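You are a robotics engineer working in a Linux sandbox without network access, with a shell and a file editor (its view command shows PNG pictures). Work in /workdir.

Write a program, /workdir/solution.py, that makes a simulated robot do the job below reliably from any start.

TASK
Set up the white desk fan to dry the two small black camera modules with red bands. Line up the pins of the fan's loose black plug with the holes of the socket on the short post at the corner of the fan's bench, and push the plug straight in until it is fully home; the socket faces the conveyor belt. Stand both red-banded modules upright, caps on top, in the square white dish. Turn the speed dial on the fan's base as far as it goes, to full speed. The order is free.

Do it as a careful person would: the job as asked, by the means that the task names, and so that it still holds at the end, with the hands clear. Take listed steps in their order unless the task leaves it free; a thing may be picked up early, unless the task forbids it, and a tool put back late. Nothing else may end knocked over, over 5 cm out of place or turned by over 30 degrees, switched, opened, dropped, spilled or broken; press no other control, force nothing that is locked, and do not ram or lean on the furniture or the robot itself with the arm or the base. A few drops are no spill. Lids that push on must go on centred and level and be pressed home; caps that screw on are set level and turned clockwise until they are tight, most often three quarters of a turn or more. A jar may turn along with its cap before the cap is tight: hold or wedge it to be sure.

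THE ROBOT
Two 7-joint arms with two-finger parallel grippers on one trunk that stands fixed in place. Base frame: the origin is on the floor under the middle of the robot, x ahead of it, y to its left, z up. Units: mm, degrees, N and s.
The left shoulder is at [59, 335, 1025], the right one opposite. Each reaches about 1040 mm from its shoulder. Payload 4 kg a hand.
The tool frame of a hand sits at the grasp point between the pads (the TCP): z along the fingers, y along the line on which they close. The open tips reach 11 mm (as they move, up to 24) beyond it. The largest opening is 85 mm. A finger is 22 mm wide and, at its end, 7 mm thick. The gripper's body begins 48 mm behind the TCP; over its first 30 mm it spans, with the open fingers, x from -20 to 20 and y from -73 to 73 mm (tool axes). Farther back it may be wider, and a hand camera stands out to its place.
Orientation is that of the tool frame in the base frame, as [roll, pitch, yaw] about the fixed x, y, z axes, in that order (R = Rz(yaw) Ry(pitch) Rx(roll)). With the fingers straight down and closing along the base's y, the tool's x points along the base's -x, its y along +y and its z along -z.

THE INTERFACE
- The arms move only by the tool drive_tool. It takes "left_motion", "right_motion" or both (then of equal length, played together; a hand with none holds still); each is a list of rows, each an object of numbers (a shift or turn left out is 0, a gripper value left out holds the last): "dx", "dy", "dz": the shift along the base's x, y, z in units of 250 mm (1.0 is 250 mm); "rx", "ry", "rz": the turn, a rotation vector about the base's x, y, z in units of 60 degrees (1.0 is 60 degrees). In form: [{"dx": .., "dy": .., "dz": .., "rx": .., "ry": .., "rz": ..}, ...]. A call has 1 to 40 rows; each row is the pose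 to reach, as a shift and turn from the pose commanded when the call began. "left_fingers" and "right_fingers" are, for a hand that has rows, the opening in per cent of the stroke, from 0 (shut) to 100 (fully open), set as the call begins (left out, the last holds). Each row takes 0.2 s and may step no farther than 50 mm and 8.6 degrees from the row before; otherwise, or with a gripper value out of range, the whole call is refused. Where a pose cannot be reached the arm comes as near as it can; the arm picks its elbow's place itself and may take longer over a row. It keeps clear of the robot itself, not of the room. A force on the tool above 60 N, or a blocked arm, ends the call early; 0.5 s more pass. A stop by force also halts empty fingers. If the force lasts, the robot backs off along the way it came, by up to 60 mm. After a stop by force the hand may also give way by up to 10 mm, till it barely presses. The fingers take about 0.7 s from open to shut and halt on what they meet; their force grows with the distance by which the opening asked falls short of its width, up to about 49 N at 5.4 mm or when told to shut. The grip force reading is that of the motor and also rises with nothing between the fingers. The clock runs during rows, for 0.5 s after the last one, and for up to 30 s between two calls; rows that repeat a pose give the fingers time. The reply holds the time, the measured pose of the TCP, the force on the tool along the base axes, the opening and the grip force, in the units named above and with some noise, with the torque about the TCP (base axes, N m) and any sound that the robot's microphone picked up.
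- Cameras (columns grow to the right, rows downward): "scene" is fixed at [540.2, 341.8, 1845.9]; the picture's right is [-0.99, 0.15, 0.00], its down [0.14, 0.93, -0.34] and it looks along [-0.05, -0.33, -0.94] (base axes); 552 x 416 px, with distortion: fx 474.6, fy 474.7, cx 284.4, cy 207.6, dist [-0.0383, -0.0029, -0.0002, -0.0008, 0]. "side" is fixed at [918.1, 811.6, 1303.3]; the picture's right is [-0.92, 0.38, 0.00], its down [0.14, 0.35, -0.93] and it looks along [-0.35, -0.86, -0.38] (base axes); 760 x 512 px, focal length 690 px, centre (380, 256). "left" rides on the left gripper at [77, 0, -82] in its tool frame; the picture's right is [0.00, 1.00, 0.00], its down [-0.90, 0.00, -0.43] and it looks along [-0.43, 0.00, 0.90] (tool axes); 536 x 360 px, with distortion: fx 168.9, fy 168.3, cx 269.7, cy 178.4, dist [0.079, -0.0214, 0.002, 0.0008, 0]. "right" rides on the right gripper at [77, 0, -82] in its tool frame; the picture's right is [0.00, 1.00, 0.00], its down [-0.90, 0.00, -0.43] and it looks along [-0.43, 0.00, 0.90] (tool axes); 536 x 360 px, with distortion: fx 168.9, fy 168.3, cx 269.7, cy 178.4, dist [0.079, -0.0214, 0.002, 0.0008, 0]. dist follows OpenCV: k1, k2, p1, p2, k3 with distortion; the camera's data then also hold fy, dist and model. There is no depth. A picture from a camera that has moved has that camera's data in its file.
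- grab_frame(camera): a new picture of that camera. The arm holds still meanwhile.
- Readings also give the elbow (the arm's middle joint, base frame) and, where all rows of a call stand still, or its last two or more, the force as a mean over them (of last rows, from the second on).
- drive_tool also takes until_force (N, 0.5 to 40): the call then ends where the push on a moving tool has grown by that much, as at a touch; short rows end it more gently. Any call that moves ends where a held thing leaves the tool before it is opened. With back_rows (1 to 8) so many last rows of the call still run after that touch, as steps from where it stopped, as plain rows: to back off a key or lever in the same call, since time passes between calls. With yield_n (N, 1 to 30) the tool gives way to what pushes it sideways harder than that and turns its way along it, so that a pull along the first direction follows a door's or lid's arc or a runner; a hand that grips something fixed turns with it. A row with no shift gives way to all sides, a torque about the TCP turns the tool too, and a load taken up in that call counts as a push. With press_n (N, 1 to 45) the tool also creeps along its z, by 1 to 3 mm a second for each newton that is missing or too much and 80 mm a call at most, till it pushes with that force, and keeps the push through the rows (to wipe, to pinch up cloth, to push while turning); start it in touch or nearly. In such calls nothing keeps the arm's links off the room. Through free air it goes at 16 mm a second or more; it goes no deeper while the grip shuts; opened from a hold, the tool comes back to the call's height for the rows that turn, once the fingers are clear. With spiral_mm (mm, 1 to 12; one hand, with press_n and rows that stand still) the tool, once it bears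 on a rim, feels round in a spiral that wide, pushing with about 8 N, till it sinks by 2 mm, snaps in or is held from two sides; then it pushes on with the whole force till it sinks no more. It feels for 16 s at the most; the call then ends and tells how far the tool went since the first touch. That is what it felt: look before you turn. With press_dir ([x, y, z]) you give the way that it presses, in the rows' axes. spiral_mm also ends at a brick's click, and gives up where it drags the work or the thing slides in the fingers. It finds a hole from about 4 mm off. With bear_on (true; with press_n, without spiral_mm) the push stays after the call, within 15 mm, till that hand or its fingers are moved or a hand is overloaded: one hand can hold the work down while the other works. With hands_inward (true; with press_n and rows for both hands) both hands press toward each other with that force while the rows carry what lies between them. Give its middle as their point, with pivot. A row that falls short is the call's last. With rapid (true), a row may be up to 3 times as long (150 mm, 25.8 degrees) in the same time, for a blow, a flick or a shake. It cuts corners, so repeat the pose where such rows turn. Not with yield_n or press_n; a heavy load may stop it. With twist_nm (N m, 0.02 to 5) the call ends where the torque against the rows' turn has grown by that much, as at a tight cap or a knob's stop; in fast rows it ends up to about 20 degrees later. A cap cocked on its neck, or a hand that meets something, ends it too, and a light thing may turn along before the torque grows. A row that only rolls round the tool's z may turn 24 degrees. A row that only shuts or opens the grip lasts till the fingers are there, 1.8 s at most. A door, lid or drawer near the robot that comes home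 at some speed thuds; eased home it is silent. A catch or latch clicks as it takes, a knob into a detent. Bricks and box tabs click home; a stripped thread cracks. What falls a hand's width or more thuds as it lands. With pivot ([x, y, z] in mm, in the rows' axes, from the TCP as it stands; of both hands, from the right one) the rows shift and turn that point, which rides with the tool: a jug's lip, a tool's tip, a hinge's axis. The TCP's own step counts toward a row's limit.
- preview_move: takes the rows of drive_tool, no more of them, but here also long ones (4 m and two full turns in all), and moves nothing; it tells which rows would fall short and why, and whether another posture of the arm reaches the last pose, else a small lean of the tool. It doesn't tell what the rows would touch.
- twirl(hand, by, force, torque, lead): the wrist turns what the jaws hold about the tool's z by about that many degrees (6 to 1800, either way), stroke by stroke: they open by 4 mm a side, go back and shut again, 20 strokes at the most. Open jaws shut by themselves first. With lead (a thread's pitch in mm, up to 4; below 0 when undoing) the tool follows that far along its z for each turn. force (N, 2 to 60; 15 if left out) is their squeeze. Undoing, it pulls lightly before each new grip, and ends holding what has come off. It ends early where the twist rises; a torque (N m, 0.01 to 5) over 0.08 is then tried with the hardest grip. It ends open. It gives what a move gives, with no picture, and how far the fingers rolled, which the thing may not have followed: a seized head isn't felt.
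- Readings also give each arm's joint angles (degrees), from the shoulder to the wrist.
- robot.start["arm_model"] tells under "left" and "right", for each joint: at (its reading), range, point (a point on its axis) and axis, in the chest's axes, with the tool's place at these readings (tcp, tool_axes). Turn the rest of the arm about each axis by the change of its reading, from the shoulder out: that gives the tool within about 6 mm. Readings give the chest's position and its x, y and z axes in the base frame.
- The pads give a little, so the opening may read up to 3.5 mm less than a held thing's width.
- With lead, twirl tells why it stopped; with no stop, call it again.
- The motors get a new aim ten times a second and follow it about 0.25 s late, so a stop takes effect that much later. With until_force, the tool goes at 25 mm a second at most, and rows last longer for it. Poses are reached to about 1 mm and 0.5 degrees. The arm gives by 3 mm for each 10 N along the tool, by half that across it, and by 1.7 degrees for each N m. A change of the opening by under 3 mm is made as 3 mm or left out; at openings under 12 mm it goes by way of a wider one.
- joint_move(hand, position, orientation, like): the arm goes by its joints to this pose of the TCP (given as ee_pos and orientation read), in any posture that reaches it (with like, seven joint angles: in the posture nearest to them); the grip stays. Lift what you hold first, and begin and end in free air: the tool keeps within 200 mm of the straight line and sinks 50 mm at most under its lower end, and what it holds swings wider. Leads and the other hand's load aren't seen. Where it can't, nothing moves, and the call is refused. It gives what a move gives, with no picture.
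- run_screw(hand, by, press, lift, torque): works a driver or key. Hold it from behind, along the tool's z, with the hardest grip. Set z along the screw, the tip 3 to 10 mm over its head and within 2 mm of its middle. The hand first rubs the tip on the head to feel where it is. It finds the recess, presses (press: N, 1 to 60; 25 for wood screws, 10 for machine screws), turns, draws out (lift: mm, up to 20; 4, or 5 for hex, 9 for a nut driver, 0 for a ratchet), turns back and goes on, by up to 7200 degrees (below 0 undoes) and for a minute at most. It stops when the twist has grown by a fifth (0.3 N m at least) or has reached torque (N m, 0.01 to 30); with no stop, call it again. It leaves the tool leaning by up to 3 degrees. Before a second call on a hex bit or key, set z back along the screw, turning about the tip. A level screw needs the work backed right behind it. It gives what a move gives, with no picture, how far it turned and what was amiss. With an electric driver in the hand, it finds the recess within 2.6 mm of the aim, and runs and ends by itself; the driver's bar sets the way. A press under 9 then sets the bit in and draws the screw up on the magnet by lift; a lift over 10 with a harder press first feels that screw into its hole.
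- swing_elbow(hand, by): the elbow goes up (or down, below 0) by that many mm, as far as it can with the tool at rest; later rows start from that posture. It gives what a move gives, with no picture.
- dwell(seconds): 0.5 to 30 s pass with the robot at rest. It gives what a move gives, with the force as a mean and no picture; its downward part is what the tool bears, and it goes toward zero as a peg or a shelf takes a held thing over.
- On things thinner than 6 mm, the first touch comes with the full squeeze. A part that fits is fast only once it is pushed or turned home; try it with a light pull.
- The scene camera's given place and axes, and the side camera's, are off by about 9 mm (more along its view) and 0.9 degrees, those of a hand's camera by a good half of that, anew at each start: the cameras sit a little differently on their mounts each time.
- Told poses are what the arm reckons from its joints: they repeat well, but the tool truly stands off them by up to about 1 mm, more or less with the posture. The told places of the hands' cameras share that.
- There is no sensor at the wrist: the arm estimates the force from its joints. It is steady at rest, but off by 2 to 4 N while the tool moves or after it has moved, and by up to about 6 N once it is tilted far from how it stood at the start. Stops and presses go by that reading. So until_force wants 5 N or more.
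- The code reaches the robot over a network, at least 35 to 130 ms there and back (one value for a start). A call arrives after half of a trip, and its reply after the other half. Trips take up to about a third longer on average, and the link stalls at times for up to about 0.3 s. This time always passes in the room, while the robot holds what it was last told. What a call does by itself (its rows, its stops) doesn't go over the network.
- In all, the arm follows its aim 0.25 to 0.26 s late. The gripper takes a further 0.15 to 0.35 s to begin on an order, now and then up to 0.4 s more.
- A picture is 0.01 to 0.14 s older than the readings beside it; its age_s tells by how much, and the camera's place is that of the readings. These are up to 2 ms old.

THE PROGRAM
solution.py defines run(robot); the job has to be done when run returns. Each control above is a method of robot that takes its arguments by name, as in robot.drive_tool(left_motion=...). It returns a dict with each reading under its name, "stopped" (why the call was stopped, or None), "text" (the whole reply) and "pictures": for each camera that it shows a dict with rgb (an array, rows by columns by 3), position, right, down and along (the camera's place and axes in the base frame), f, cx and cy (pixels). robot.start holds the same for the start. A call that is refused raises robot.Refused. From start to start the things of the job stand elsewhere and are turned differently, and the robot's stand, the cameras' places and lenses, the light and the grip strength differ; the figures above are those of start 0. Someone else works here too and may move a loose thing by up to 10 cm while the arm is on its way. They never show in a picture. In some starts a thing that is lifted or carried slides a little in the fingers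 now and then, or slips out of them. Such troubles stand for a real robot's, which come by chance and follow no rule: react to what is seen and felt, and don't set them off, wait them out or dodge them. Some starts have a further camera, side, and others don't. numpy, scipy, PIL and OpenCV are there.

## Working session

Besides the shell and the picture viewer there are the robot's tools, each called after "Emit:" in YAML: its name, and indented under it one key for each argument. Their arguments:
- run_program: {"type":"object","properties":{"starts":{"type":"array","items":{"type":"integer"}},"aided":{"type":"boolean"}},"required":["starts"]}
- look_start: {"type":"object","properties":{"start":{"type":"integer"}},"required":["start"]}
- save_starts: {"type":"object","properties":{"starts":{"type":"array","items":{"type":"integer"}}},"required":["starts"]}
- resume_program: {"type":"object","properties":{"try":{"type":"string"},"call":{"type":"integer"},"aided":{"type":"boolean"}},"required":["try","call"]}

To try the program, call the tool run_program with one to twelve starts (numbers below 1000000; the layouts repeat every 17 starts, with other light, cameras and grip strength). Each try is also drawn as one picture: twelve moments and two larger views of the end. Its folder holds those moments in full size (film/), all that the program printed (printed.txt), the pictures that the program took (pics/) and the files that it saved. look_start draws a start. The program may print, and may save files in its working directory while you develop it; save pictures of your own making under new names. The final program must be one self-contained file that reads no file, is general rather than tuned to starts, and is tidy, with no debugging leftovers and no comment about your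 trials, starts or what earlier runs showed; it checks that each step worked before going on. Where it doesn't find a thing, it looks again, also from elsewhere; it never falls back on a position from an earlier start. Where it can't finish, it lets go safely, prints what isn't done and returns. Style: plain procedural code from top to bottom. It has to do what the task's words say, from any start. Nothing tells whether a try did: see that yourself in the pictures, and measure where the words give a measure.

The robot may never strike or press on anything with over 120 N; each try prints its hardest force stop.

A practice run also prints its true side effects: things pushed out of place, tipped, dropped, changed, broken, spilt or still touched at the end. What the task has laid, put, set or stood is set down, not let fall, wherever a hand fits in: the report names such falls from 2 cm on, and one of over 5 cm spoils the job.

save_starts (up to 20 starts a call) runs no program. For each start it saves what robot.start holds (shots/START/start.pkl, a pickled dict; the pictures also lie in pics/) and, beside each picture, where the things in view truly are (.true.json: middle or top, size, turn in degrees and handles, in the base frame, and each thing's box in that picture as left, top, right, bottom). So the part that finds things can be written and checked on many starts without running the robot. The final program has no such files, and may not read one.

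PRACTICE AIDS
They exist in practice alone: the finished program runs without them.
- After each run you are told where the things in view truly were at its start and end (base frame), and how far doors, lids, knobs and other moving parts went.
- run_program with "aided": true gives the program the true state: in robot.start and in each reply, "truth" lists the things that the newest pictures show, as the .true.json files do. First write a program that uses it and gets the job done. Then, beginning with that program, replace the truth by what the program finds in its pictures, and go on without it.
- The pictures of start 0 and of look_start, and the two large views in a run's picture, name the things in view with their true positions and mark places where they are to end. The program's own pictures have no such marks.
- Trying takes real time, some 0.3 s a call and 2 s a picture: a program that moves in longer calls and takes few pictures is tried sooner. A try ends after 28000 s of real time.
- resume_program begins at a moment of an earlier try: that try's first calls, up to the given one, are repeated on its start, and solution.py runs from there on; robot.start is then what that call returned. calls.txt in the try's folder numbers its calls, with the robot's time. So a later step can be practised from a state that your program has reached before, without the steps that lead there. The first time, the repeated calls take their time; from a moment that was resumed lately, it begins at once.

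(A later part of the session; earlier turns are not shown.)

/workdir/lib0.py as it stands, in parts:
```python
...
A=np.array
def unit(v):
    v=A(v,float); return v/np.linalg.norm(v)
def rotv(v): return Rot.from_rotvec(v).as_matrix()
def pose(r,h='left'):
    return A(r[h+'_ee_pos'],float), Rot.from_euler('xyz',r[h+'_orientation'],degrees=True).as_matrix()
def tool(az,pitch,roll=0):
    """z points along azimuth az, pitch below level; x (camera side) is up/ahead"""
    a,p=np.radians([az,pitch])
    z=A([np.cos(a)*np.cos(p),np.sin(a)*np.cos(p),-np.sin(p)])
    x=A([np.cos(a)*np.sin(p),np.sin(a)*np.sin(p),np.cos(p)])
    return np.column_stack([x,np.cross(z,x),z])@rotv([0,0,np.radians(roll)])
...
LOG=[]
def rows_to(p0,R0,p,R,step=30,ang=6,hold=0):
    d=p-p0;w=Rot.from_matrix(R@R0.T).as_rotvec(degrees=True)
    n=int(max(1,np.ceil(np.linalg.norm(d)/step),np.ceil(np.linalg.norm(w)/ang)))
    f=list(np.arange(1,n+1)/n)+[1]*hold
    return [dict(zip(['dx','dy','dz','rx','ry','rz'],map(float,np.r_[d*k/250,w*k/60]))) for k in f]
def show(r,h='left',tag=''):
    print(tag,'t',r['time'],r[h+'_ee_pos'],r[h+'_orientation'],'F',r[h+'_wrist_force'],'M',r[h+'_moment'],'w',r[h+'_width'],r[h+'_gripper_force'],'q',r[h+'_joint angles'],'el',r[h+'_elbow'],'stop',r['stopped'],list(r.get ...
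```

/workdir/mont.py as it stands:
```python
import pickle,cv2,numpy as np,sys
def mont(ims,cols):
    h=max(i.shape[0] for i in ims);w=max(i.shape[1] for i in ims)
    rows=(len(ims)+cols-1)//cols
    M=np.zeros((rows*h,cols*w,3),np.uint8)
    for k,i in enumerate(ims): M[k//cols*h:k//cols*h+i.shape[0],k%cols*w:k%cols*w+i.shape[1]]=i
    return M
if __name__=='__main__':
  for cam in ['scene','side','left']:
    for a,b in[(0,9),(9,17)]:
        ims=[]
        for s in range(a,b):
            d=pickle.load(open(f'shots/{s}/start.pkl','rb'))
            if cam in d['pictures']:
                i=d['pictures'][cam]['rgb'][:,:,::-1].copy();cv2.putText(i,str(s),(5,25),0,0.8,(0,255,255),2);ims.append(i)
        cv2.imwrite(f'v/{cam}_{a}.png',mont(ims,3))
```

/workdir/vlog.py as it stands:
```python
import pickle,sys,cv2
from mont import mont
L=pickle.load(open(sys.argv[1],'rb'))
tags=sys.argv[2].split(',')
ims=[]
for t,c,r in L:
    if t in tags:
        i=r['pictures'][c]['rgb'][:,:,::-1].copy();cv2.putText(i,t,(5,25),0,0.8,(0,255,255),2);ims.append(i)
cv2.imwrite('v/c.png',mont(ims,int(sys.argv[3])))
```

View /workdir/v/c.png

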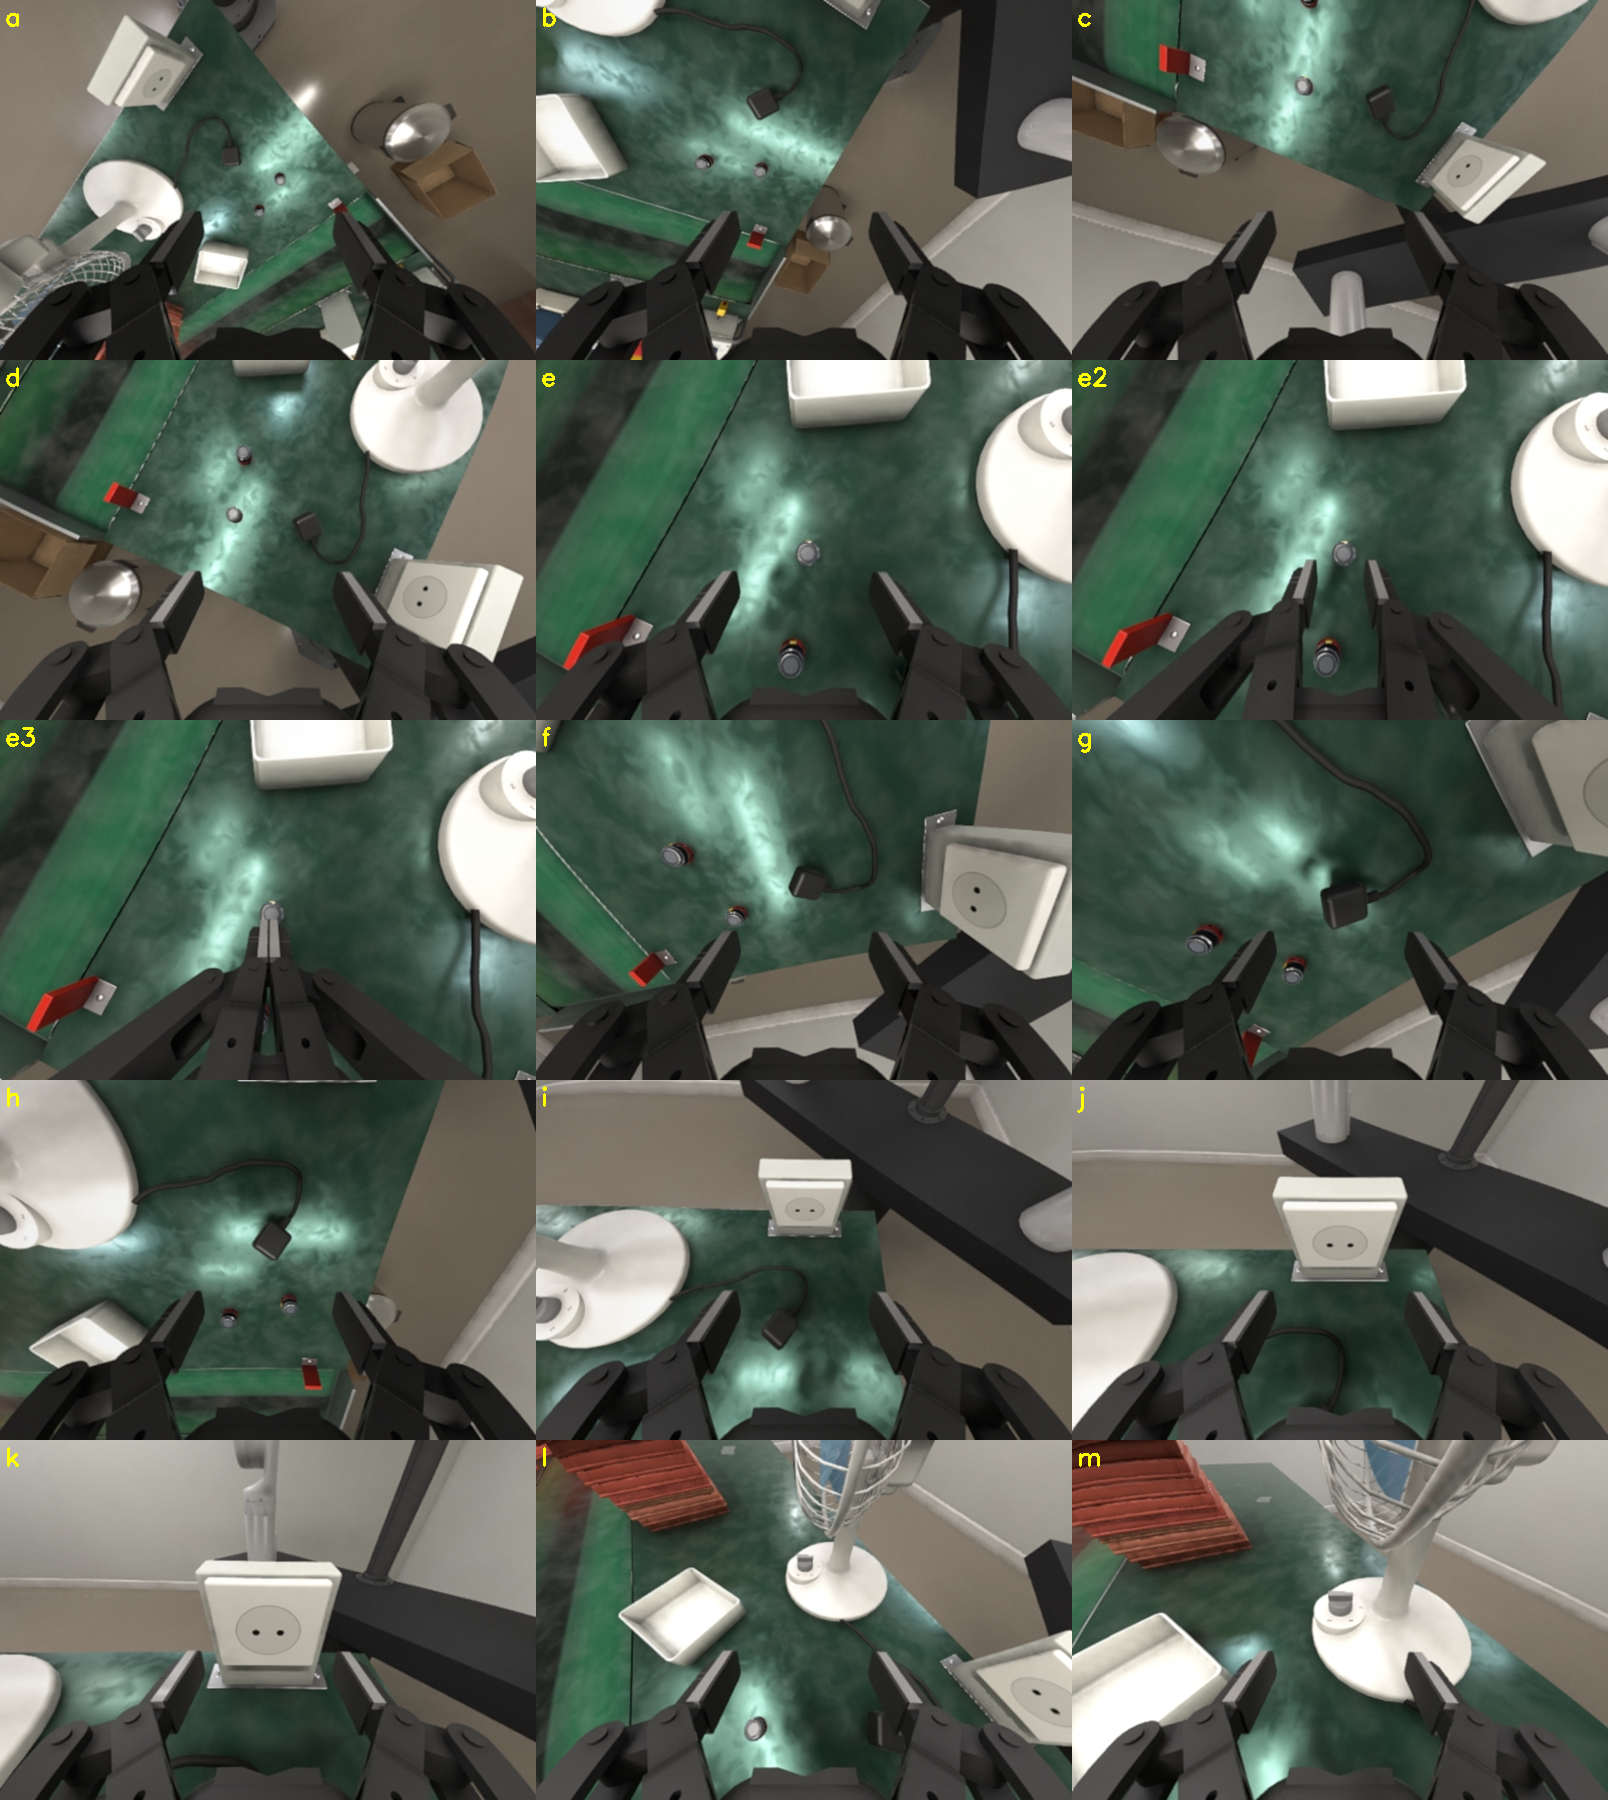

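```bash
cd /workdir; python3 vlog.py runs/002_start0/log.pkl e3s,js,ks,ms 2; cat runs/002_start0/calls.txt | head -8
```

```text
1 1.4 s drive_tool
2 1.5 s grab_frame
3 4.6 s drive_tool
4 4.7 s grab_frame
5 8.5 s drive_tool
6 8.6 s grab_frame
7 10.4 s drive_tool
8 10.5 s grab_frame
```

View /workdir/v/c.png

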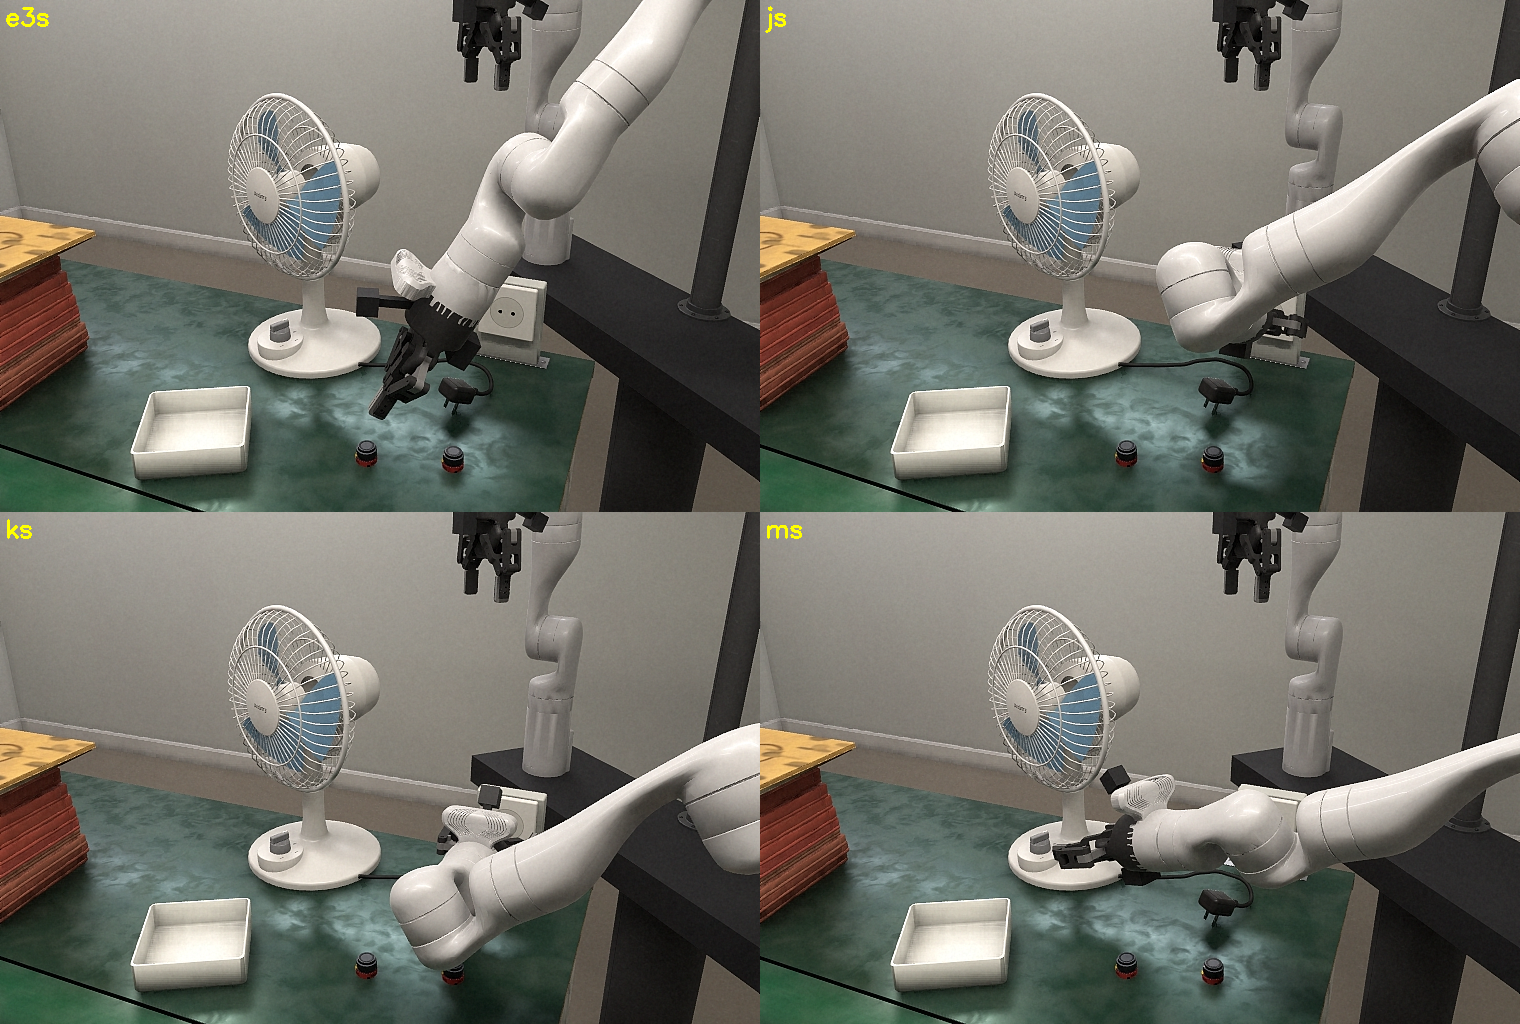

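View /workdir/v/left_0.png

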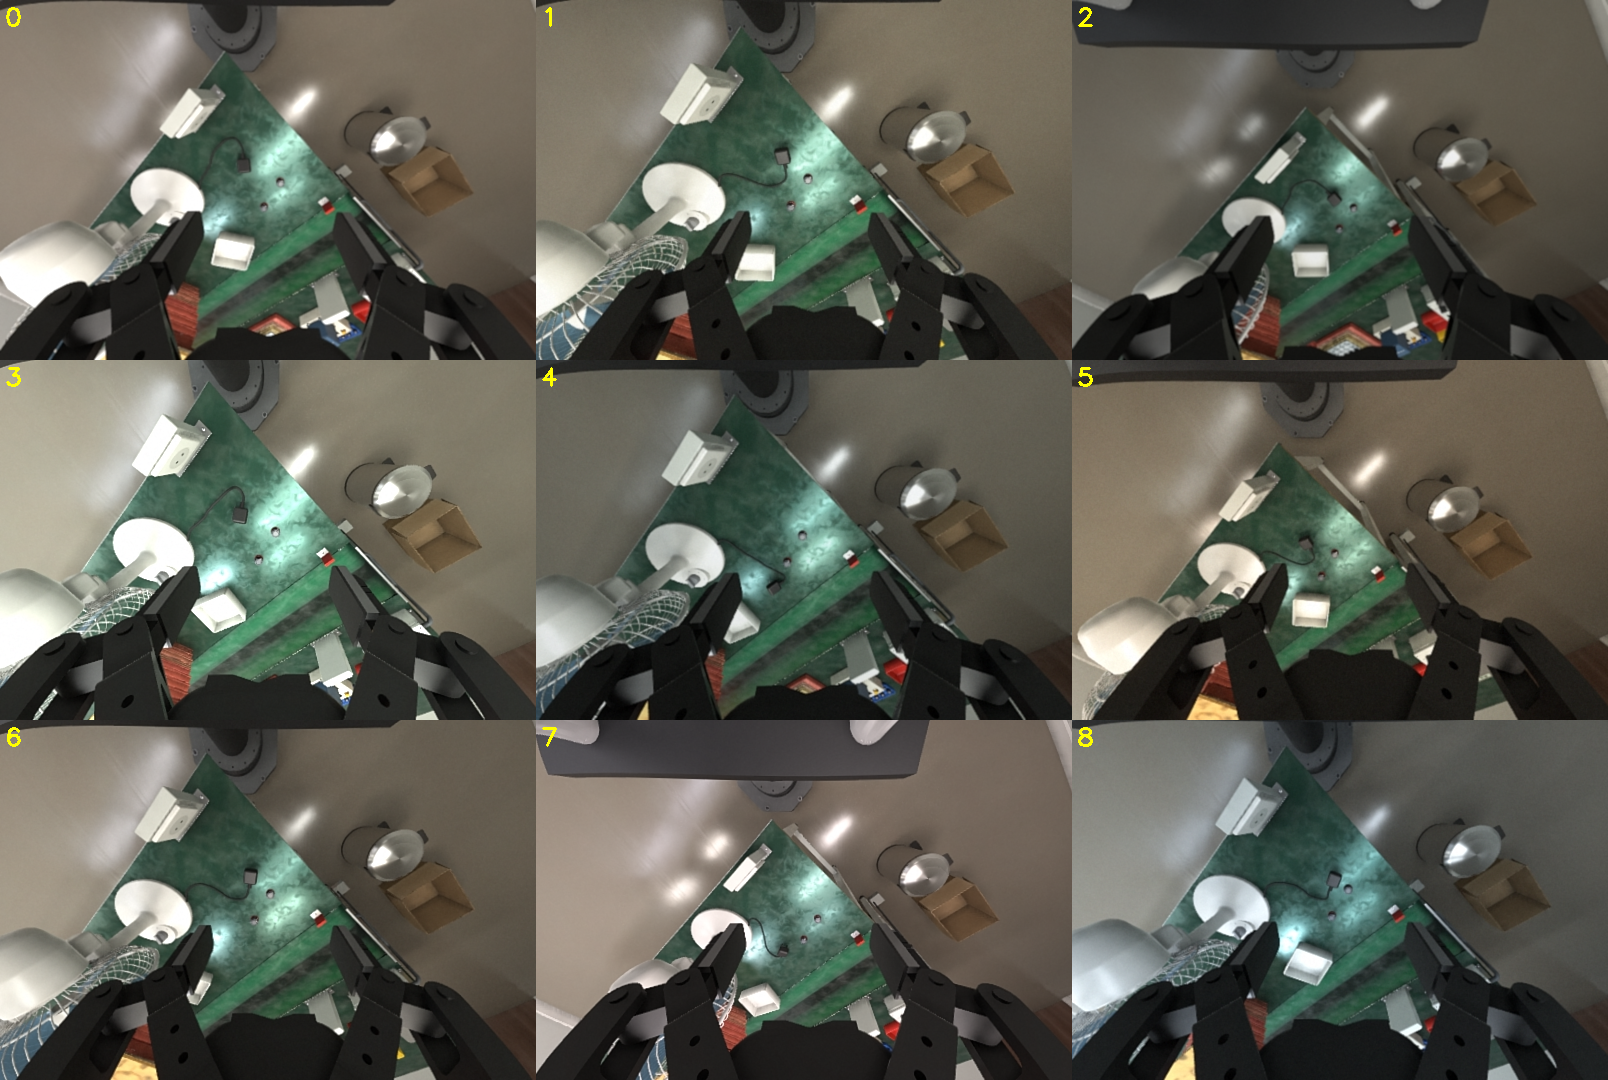

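```bash
cd /workdir; python3 -c "
import pickle,numpy as np
for s in range(17):
    d=pickle.load(open(f'shots/{s}/start.pkl','rb'))
    p=d['pictures']['left'];q=d['pictures']['scene']
    from lib0 import *
    t,R=pose(d)
    print(s,p['rgb'].shape,p['f'],p['fy'],p['cx'],p['cy'],p['dist'],p['model'],np.round(R.T@(p['position']-t),1),np.round(R.T@p['along'],3),'|',q['rgb'].shape,q['f'],q.get('model'))
"
```

```text
0 (360, 536, 3) 168.9 168.3 269.7 178.4 [ 0.079  -0.0214  0.002   0.0008  0.    ] radial [ 76.4  -0.2 -81.9] [-0.431 -0.001  0.902] | (416, 552, 3) 474.6 radial
1 (360, 536, 3) 168.9 168.3 269.7 178.4 [ 0.079  -0.0214  0.002   0.0008  0.    ] radial [ 77.    0.3 -82.1] [-0.43   0.     0.903] | (416, 552, 3) 533.4 radial
2 (360, 536, 3) 168.9 168.3 269.7 178.4 [ 0.079  -0.0214  0.002   0.0008  0.    ] radial [ 77.   -0.2 -81.7] [-0.431  0.     0.902] | (416, 552, 3) 548.5 radial
3 (360, 536, 3) 168.9 168.3 269.7 178.4 [ 0.079  -0.0214  0.002   0.0008  0.    ] radial [ 76.4   0.4 -82.1] [-0.431  0.002  0.902] | (416, 552, 3) 548.5 radial
4 (360, 536, 3) 168.9 168.3 269.7 178.4 [ 0.079  -0.0214  0.002   0.0008  0.    ] radial [ 76.6  -0.1 -82. ] [-0.431  0.001  0.902] | (416, 552, 3) 548.5 radial
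5 (360, 536, 3) 168.9 168.3 269.7 178.4 [ 0.079  -0.0214  0.002   0.0008  0.    ] radial [ 77.3   0.3 -81.9] [-0.432  0.001  0.902] | (416, 552, 3) 473.4 radial
6 (360, 536, 3) 168.9 168.3 269.7 178.4 [ 0.079  -0.0214  0.002   0.0008  0.    ] radial [ 77.2   0.3 -81.9] [-0.43   0.     0.903] | (416, 552, 3) 419.6 radial
7 (360, 536, 3) 168.9 168.3 269.7 178.4 [ 0.079  -0.0214  0.002   0.0008  0.    ] radial [ 77.1  -0.7 -82.2] [-0.43   0.001  0.903] | (416, 552, 3) 468.1 radial
8 (360, 536, 3) 168.9 168.3 269.7 178.4 [ 0.079  -0.0214  0.002   0.0008  0.    ] radial [ 77.6   0.  -81.3] [-0.432 -0.001  0.902] | (416, 552, 3) 548.5 radial
9 (360, 536, 3) 168.9 168.3 269.7 178.4 [ 0.079  -0.0214  0.002   0.0008  0.    ] radial [ 77.    0.4 -82.1] [-0.431 -0.002  0.903] | (416, 552, 3) 471.9 radial
10 (360, 536, 3) 168.9 168.3 269.7 178.4 [ 0.079  -0.0214  0.002   0.0008  0.    ] radial [ 77.5   0.1 -82.2] [-0.431  0.     0.902] | (416, 552, 3) 426.3 radial
11 (360, 536, 3) 168.9 168.3 269.7 178.4 [ 0.079  -0.0214  0.002   0.0008  0.    ] radial [ 77.   -0.5 -81.8] [-0.431 -0.     0.902] | (416, 552, 3) 409.8 radial
12 (360, 536, 3) 168.9 168.3 269.7 178.4 [ 0.079  -0.0214  0.002   0.0008  0.    ] radial [ 76.5   0.3 -81.9] [-0.43  -0.     0.903] | (416, 552, 3) 548.5 radial
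13 (360, 536, 3) 168.9 168.3 269.7 178.4 [ 0.079  -0.0214  0.002   0.0008  0.    ] radial [ 77.2  -0.1 -81.8] [-0.431 -0.001  0.903] | (416, 552, 3) 548.5 radial
14 (360, 536, 3) 168.9 168.3 269.7 178.4 [ 0.079  -0.0214  0.002   0.0008  0.    ] radial [ 76.7   0.2 -82. ] [-0.432  0.001  0.902] | (416, 552, 3) 548.5 radial
15 (360, 536, 3) 168.9 168.3 269.7 178.4 [ 0.079  -0.0214  0.002   0.0008  0.    ] radial [ 74.1   0.6 -76.7] [-0.432  0.     0.902] | (416, 552, 3) 473.9 radial
16 (360, 536, 3) 168.9 168.3 269.7 178.4 [ 0.079  -0.0214  0.002   0.0008  0.    ] radial [ 77.2   0.2 -81.6] [-0.431  0.001  0.903] | (416, 552, 3) 548.5 radial
```

```bash
cd /workdir; cat > zoom.py <<'E'
import pickle,sys,cv2,numpy as np
from mont import mont
def zoom(img,c,w,size=400,gamma=1):
    x,y=int(c[0]-w//2),int(c[1]-w//2)
    P=cv2.copyMakeBorder(img,w,w,w,w,0)
    i=P[y+w:y+2*w,x+w:x+2*w,::-1]
    i=cv2.resize(i,(size,size),interpolation=cv2.INTER_CUBIC)
    return (255*(i/255.)**gamma).astype(np.uint8)
if __name__=='__main__':
    L={t:r['pictures'][c] for t,c,r in pickle.load(open('runs/002_start0/log.pkl','rb'))}
    ims=[zoom(L['k']['rgb'],(268,182),160),zoom(L['f']['rgb'],(450,175),200),zoom(L['m']['rgb'],(268,172),70),zoom(L['g']['rgb'],(280,183),80,gamma=.6),zoom(L['g']['rgb'],(132,218),50,gamma=.6),zoom(L['e2']['rgb'],(270,230),130,gamma=.6)]
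    cv2.imwrite('v/c.png',mont(ims,3))
E
python3 zoom.py
```

```text
(no output)
```

View /workdir/v/c.png

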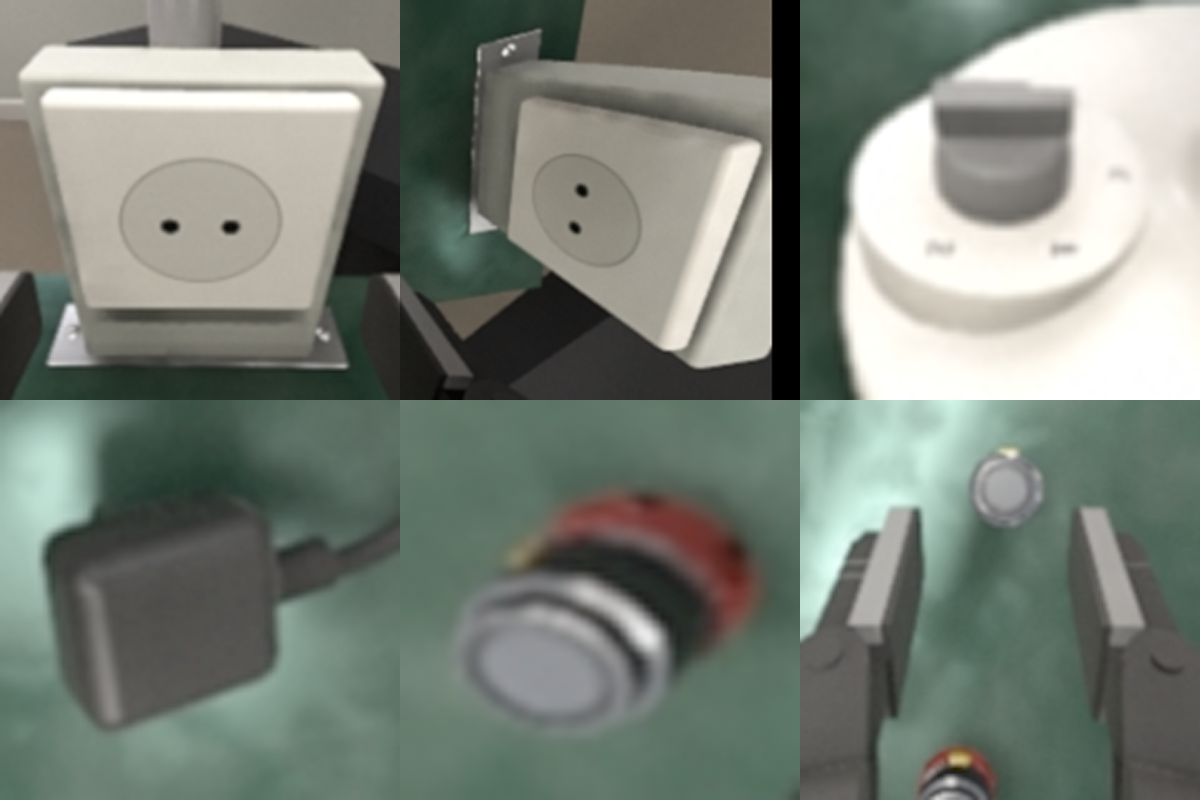

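```bash
cd /workdir; cat > vis0.py <<'E'
from lib0 import *
from scipy.ndimage import map_coordinates
def camera(pic,mount=None):
    R=np.column_stack([pic['right'],pic['down'],pic['along']]); U,_,V=np.linalg.svd(R);R=U@V; c=A(pic['position'],float)
    if mount is not None: c=c+R@mount[:3];R=R@rotv(np.radians(mount[3:6]))
    return c,R
def project(pic,P,mount=None):
    c,R=camera(pic,mount);Q=(A(P,float)-c)@R
    z=np.maximum(Q[...,2],1e-3);x=Q[...,0]/z;y=Q[...,1]/z
    k1,k2,p1,p2,k3=pic.get('dist',np.zeros(5));r=np.minimum(x*x+y*y,4.0);g=1+r*(k1+r*(k2+r*k3))
    return np.stack([pic['cx']+pic['f']*(x*g+2*p1*x*y+p2*(r+2*x*x)),pic['cy']+pic.get('fy',pic['f'])*(y*g+p1*(r+2*y*y)+2*p2*x*y)],-1)
def rays(pic,uv,mount=None):
    c,R=camera(pic,mount)
    K=A([[pic['f'],0,pic['cx']],[0,pic.get('fy',pic['f']),pic['cy']],[0,0,1]])
    n=cv2.undistortPointsIter(A(uv,float).reshape(-1,1,2),K,A(pic.get('dist',np.zeros(5)),float),None,None,(3,30,1e-8)).reshape(-1,2)
    d=np.c_[n,np.ones(len(n))]@R.T
    return c,d/np.linalg.norm(d,axis=1,keepdims=True)
def sample(img,uv):
    return map_coordinates(img,[uv[...,1],uv[...,0]],order=1,mode='nearest')
def dots(pic):
    g=pic['rgb'].astype(np.float32).mean(2);g=cv2.GaussianBlur(g,(0,0),0.6)
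    bg=cv2.morphologyEx(g,cv2.MORPH_CLOSE,cv2.getStructuringElement(cv2.MORPH_ELLIPSE,(13,13)))
    d=(bg-g)/np.maximum(bg,60)
    n,lab,st,cen=cv2.connectedComponentsWithStats((d>0.3).astype(np.uint8))
    out=[]
    for i in range(1,n):
        x,y,w,h,a=st[i]
        if a>120 or x<5 or y<5 or x+w>g.shape[1]-5 or y+h>g.shape[0]-5: continue
        sl=np.s_[y-2:y+h+2,x-2:x+w+2];W=np.clip(d[sl]-0.12,0,None);yy,xx=np.mgrid[sl]
        out.append([(W*xx).sum()/W.sum(),(W*yy).sum()/W.sum(),a])
    return A(out)
E
cat > t1.py <<'E'
from vis0 import *
LL=pickle.load(open('runs/002_start0/log.pkl','rb'))
L={t:r['pictures'][c] for t,c,r in LL}
def holes(x,sp=9.5):
    a=np.radians(x[3]);e=A([-np.sin(a),np.cos(a),0]);return A([x[:3]-sp*e,x[:3]+sp*e])
def ring(x,r,n=48):
    a=np.radians(x[3]);e=A([-np.sin(a),np.cos(a),0]);t=np.arange(n)*2*np.pi/n
    return x[:3]+np.multiply.outer(r,np.outer(np.cos(t),e)+np.outer(np.sin(t),[0,0,1]))
x0=A([395,42,845,45.]);obs=[]
for t in 'a c d f i j k l'.split():
    D=dots(L[t]);uv=project(L[t],holes(x0))
    best=min(((np.linalg.norm(D[i,:2]+D[j,:2]-uv.sum(0))/2+5*np.linalg.norm(D[j,:2]-D[i,:2]-uv[1]+uv[0]),i,j) for i in range(len(D)) for j in range(len(D)) if i!=j))
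    obs.append((L[t],D[list(best[1:]),:2]));print(t,np.round(obs[-1][1]-uv,1).ravel(),D[best[1],2])
def res(v,R=None):
    r=[(project(p,holes(v[:4],v[10]),v[4:10])-o).ravel()/0.3 for p,o in obs]
    if R:
        for (p,o),(uv) in zip(obs,R):
            c,d=rays(p,uv,v[4:10]);a=np.radians(v[3]);n=A([np.cos(a),np.sin(a),0])
            P=c+d*((v[:3]-c)@n/(d@n))[:,None];r.append((np.linalg.norm(P-v[:3],axis=1)-v[11])/1.0)
    return np.concatenate(r+[v[4:7]/4,v[7:10]/0.5,[(v[11]-26)/5]])
s=least_squares(res,np.r_[x0,np.zeros(6),9.5,26]);np.set_printoptions(precision=2,suppress=True,linewidth=170)
print(s.x,np.sqrt(np.diag(np.linalg.inv(s.jac.T@s.jac))));print(s.fun*0.3)
v=s.x;R=[]
for p,o in obs:
    g=p['rgb'].astype(float).mean(2);rr=np.arange(21,31,0.1);uv=project(p,ring(v[:4],rr),v[4:10]);I=sample(cv2.GaussianBlur(g,(0,0),0.5),uv)
    k=np.argmin(I[15:-15]-(I[:-30]+I[30:])/2,0)+15;R.append(uv[k,np.arange(48)]);print(np.median(rr[k]),rr[k].std())
s=least_squares(res,v,args=(R,),loss='soft_l1');print(s.x,np.sqrt(np.diag(np.linalg.inv(s.jac.T@s.jac))));print(s.fun[:32]*0.3)
for t,c,r in LL: 
    if c=='left':print(t,r['pictures'][c]['age_s'],end=' ')
E
python3 t1.py
```

```text
a [-4.2 -4.9 -3.9 -5.2] 5.0
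c [ 1.1 -1.8  0.6 -1.6] 11.0
d [ 0.7 -0.6  0.3 -0.3] 19.0
f [ 3.5 -1.5  2.6 -1. ] 33.0
i [-1.7 -2.7 -1.3 -2.6] 10.0
j [-2.7 -1.8 -1.9 -1.6] 20.0
k [-2.7 -1.  -1.7 -0.8] 37.0
l [0.3 0.8 0.2 1.2] 32.0
[396.32  41.85 844.98  44.86  -0.49   0.69   5.77  -0.44   0.52  -0.56   9.5   26.  ] [0.35 0.2  0.28 0.51 0.43 0.46 0.39 0.12 0.1  0.06 0.08 5.  ]
[-0.05 -0.06 -0.03 -0.05  0.07  0.21  0.14  0.14  0.09 -0.05  0.1  -0.14 -0.19 -0.05 -0.14  0.04  0.02  0.02 -0.04  0.09  0.27 -0.08  0.32 -0.06 -0.29  0.07 -0.16  0.07
  0.05 -0.02  0.04 -0.09 -0.04  0.05  0.43 -0.26  0.31 -0.33  0.  ]
24.000000000000043 0.6931929695658844
24.300000000000047 0.5135659646043608
24.60000000000005 0.23070506363946675
24.60000000000005 0.21697694129920095
24.050000000000043 0.49360053996684655
24.300000000000047 0.39999457461599
24.50000000000005 0.22242937393449252
24.60000000000005 1.4343746217622557
[396.39  41.99 845.07  44.65  -0.38   0.68   5.87  -0.47   0.51  -0.55   9.49  24.36] [0.22 0.13 0.2  0.23 0.3  0.3  0.23 0.08 0.07 0.04 0.09 0.07]
[-0.1  -0.16 -0.05 -0.11  0.07  0.12  0.1   0.04  0.1  -0.11  0.04 -0.23 -0.17 -0.03 -0.22  0.07  0.01 -0.06 -0.04  0.05  0.25 -0.14  0.3  -0.06 -0.32  0.   -0.17  0.07
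  0.25  0.01  0.18 -0.03]
a 0.113 b 0.113 c 0.104 d 0.09 e 0.092 e2 0.089 e3 0.099 f 0.093 g 0.113 h 0.098 i 0.116 j 0.103 k 0.1 l 0.102 m 0.099 
```

```bash
cd /workdir; cat > t2.py <<'E'
from vis0 import *
from mont import mont
LL=pickle.load(open('runs/002_start0/log.pkl','rb'))
L={t:r['pictures'][c] for t,c,r in LL}
M=A([-0.45,0.69,5.8,-0.45,0.52,-0.56])
f=unit([np.cos(np.radians(20)),np.sin(np.radians(20)),0]);l=A([-f[1],f[0],0]);Z=A([0,0,1.])
D=A([704.6,-97.8,0]);t=np.linspace(0,2*np.pi,80)
def circ(c,r,a=f,b=l): return A(c)+r*(np.outer(np.cos(t),a)+np.outer(np.sin(t),b))
def draw(pic,curves,m,c,w,size=600):
    s=size/w;x,y=int(c[0]-w//2),int(c[1]-w//2)
    P=cv2.copyMakeBorder(pic['rgb'],w,w,w,w,0)[y+w:y+2*w,x+w:x+2*w,::-1]
    i=cv2.resize(P,(size,size),interpolation=cv2.INTER_CUBIC)
    for k,C in enumerate(curves):
        uv=(project(pic,C,m)-[x,y]+0.5)*s-0.5
        cv2.polylines(i,[np.round(uv*16).astype(np.int32)],False,[(0,0,255),(0,200,0),(255,0,0),(255,0,255),(0,200,200)][k%5],1,cv2.LINE_AA,4)
    return i
if __name__=='__main__':
    B=D-66*f
    base=[circ(B+760*Z,95),circ(B+772*Z,95),circ(D+796*Z,28),circ(D+796*Z,13),circ(D+808*Z,12.5),D+A([-13*f-3*l,13*f-3*l,13*f+3*l,-13*f+3*l,-13*f-3*l])+818*Z]
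    cage=[circ(D+1025*Z+d*f,r,l,Z) for d,r in[(-25,134),(0,122),(20,95),(32,35),(-60,118)]]
    ims=[draw(L['m'],base+cage,M,(300,130),300),draw(L['l'],base+cage,M,(290,100),200),draw(L['m'],base,M,(268,172),70),draw(L['h'],base,M,(80,110),220)]
    d=pickle.load(open('shots/0/start.pkl','rb'))
    ims+=[draw(d['pictures']['scene'],base+cage,None,(190,150),180),draw(d['pictures']['side'],base+cage,None,(310,230),320)]
    cv2.imwrite('v/c.png',mont(ims,3))
E
python3 t2.py
```

```text
/workdir/t2.py:15: RuntimeWarning: invalid value encountered in cast
  cv2.polylines(i,[np.round(uv*16).astype(np.int32)],False,[(0,0,255),(0,200,0),(255,0,0),(255,0,255),(0,200,200)][k%5],1,cv2.LINE_AA,4)
```

View /workdir/v/c.png

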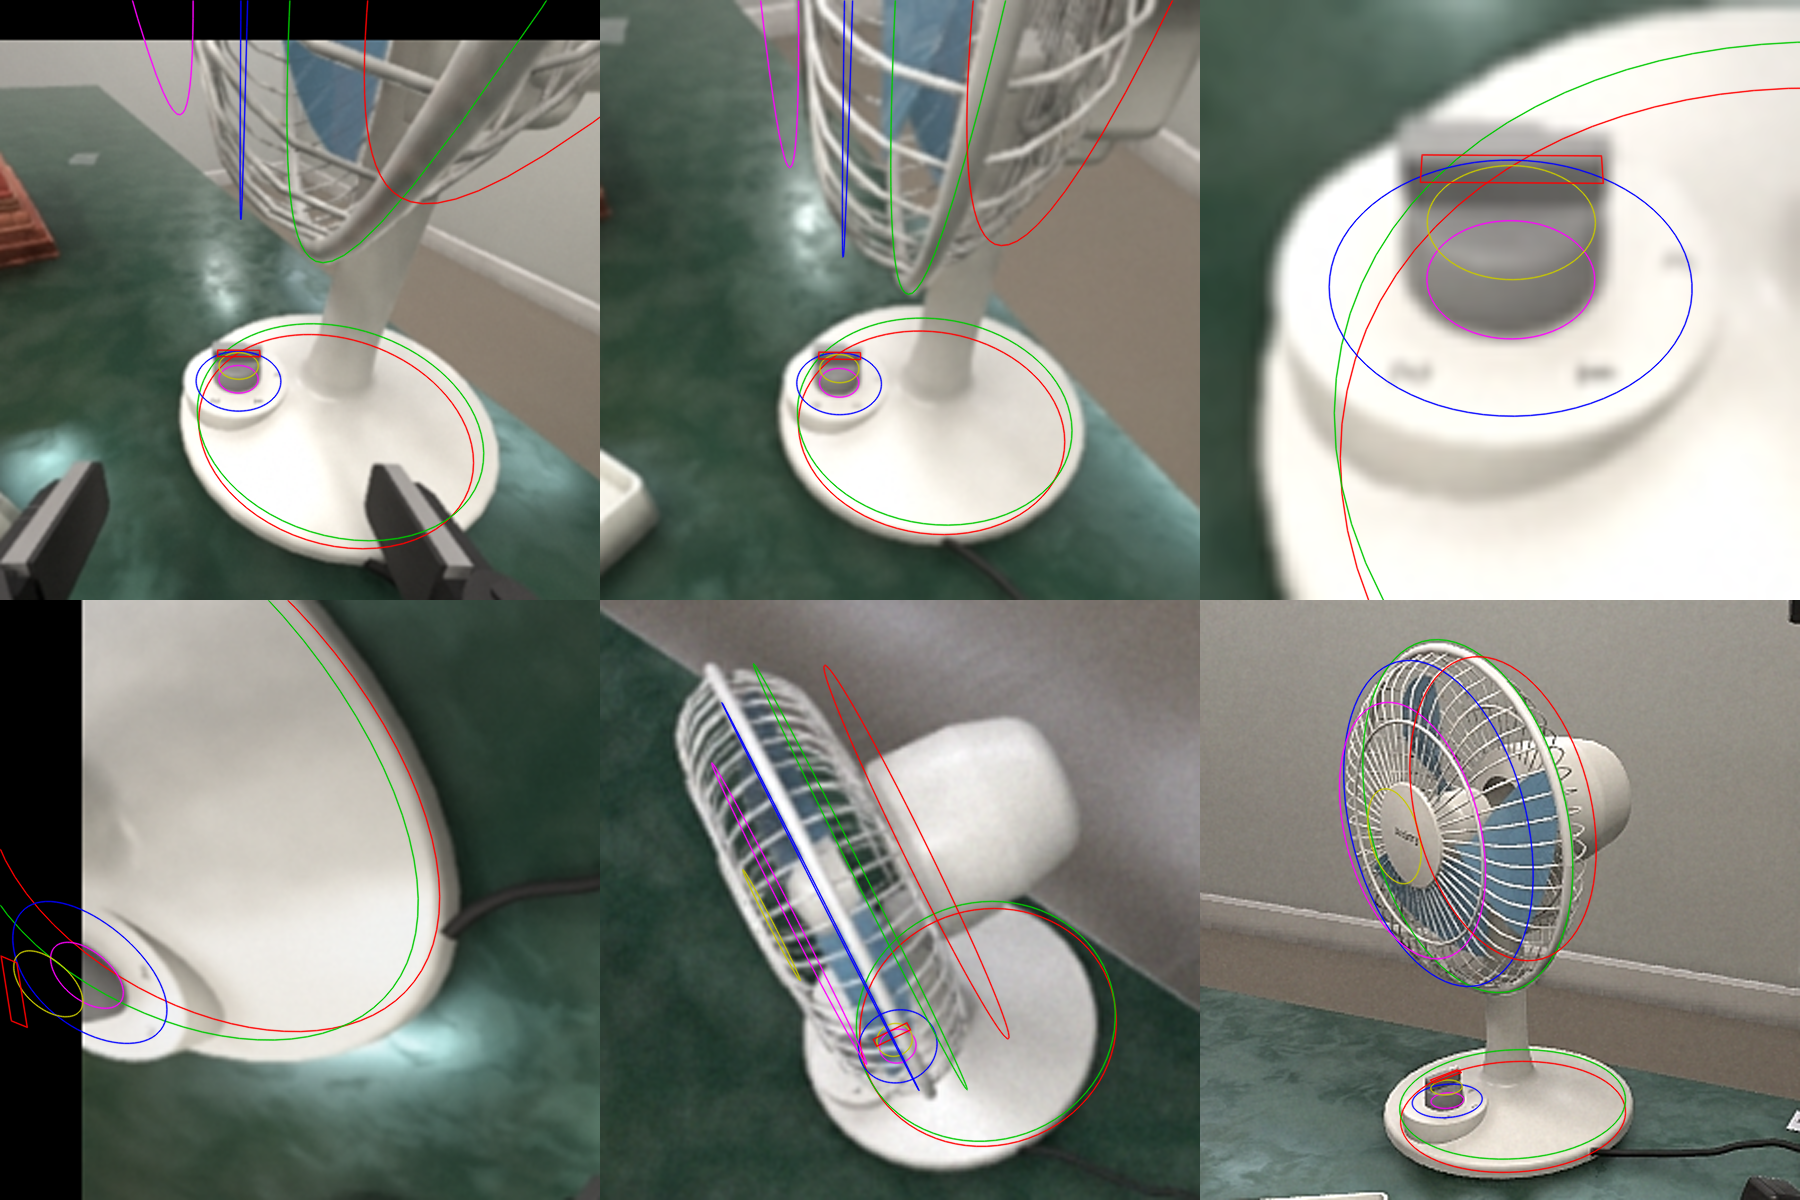

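```bash
cd /workdir; cat lib0.py > solution.py; cat >> solution.py <<'E'
def run(robot):
    S={'r':robot.start}
    def go(p,R,h='left',fingers=None,**k):
        p0,R0=pose(S['r'],h)
        if fingers is not None:k[h+'_fingers']=fingers
        S['r']=robot.drive_tool(**{h+'_motion':rows_to(p0,R0,A(p,float),R,hold=3)},**k); show(S['r'],h)
    def snap(tag,cam='left'):
        r=robot.grab_frame(camera=cam); r['rd']=S['r']; LOG.append((tag,cam,r)); return r
    go([600,330,1050],tool(247,90)); 
    go([720,380,1000],tool(247,90)); snap('a','side')
    go([720,380,1000],tool(337,90),fingers=35); snap('b','side')
    go([720,380,1000],tool(337,90),fingers=100); snap('c','side')
    go([720,380,1000],tool(247,90),fingers=35); snap('d','side')
    for i in range(4):
        r=robot.dwell(seconds=0.5);show(r);print(robot.grab_frame(camera='left')['pictures']['left']['position'])
    # tip reach by opening: touch the bench
    go([620,330,900],tool(337,90));
    for f in (100,60,42,29,0):
        go([620,330,795],tool(337,90),fingers=f)
        go([620,330,765],tool(337,90),until_force=6); print(S['r']['text'][:150])
        r=robot.dwell(seconds=0.5);show(r);S['r']=r
        go([620,330,795],tool(337,90))
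    pickle.dump(LOG,open('log.pkl','wb'))
E
```

```text
(no output)
```

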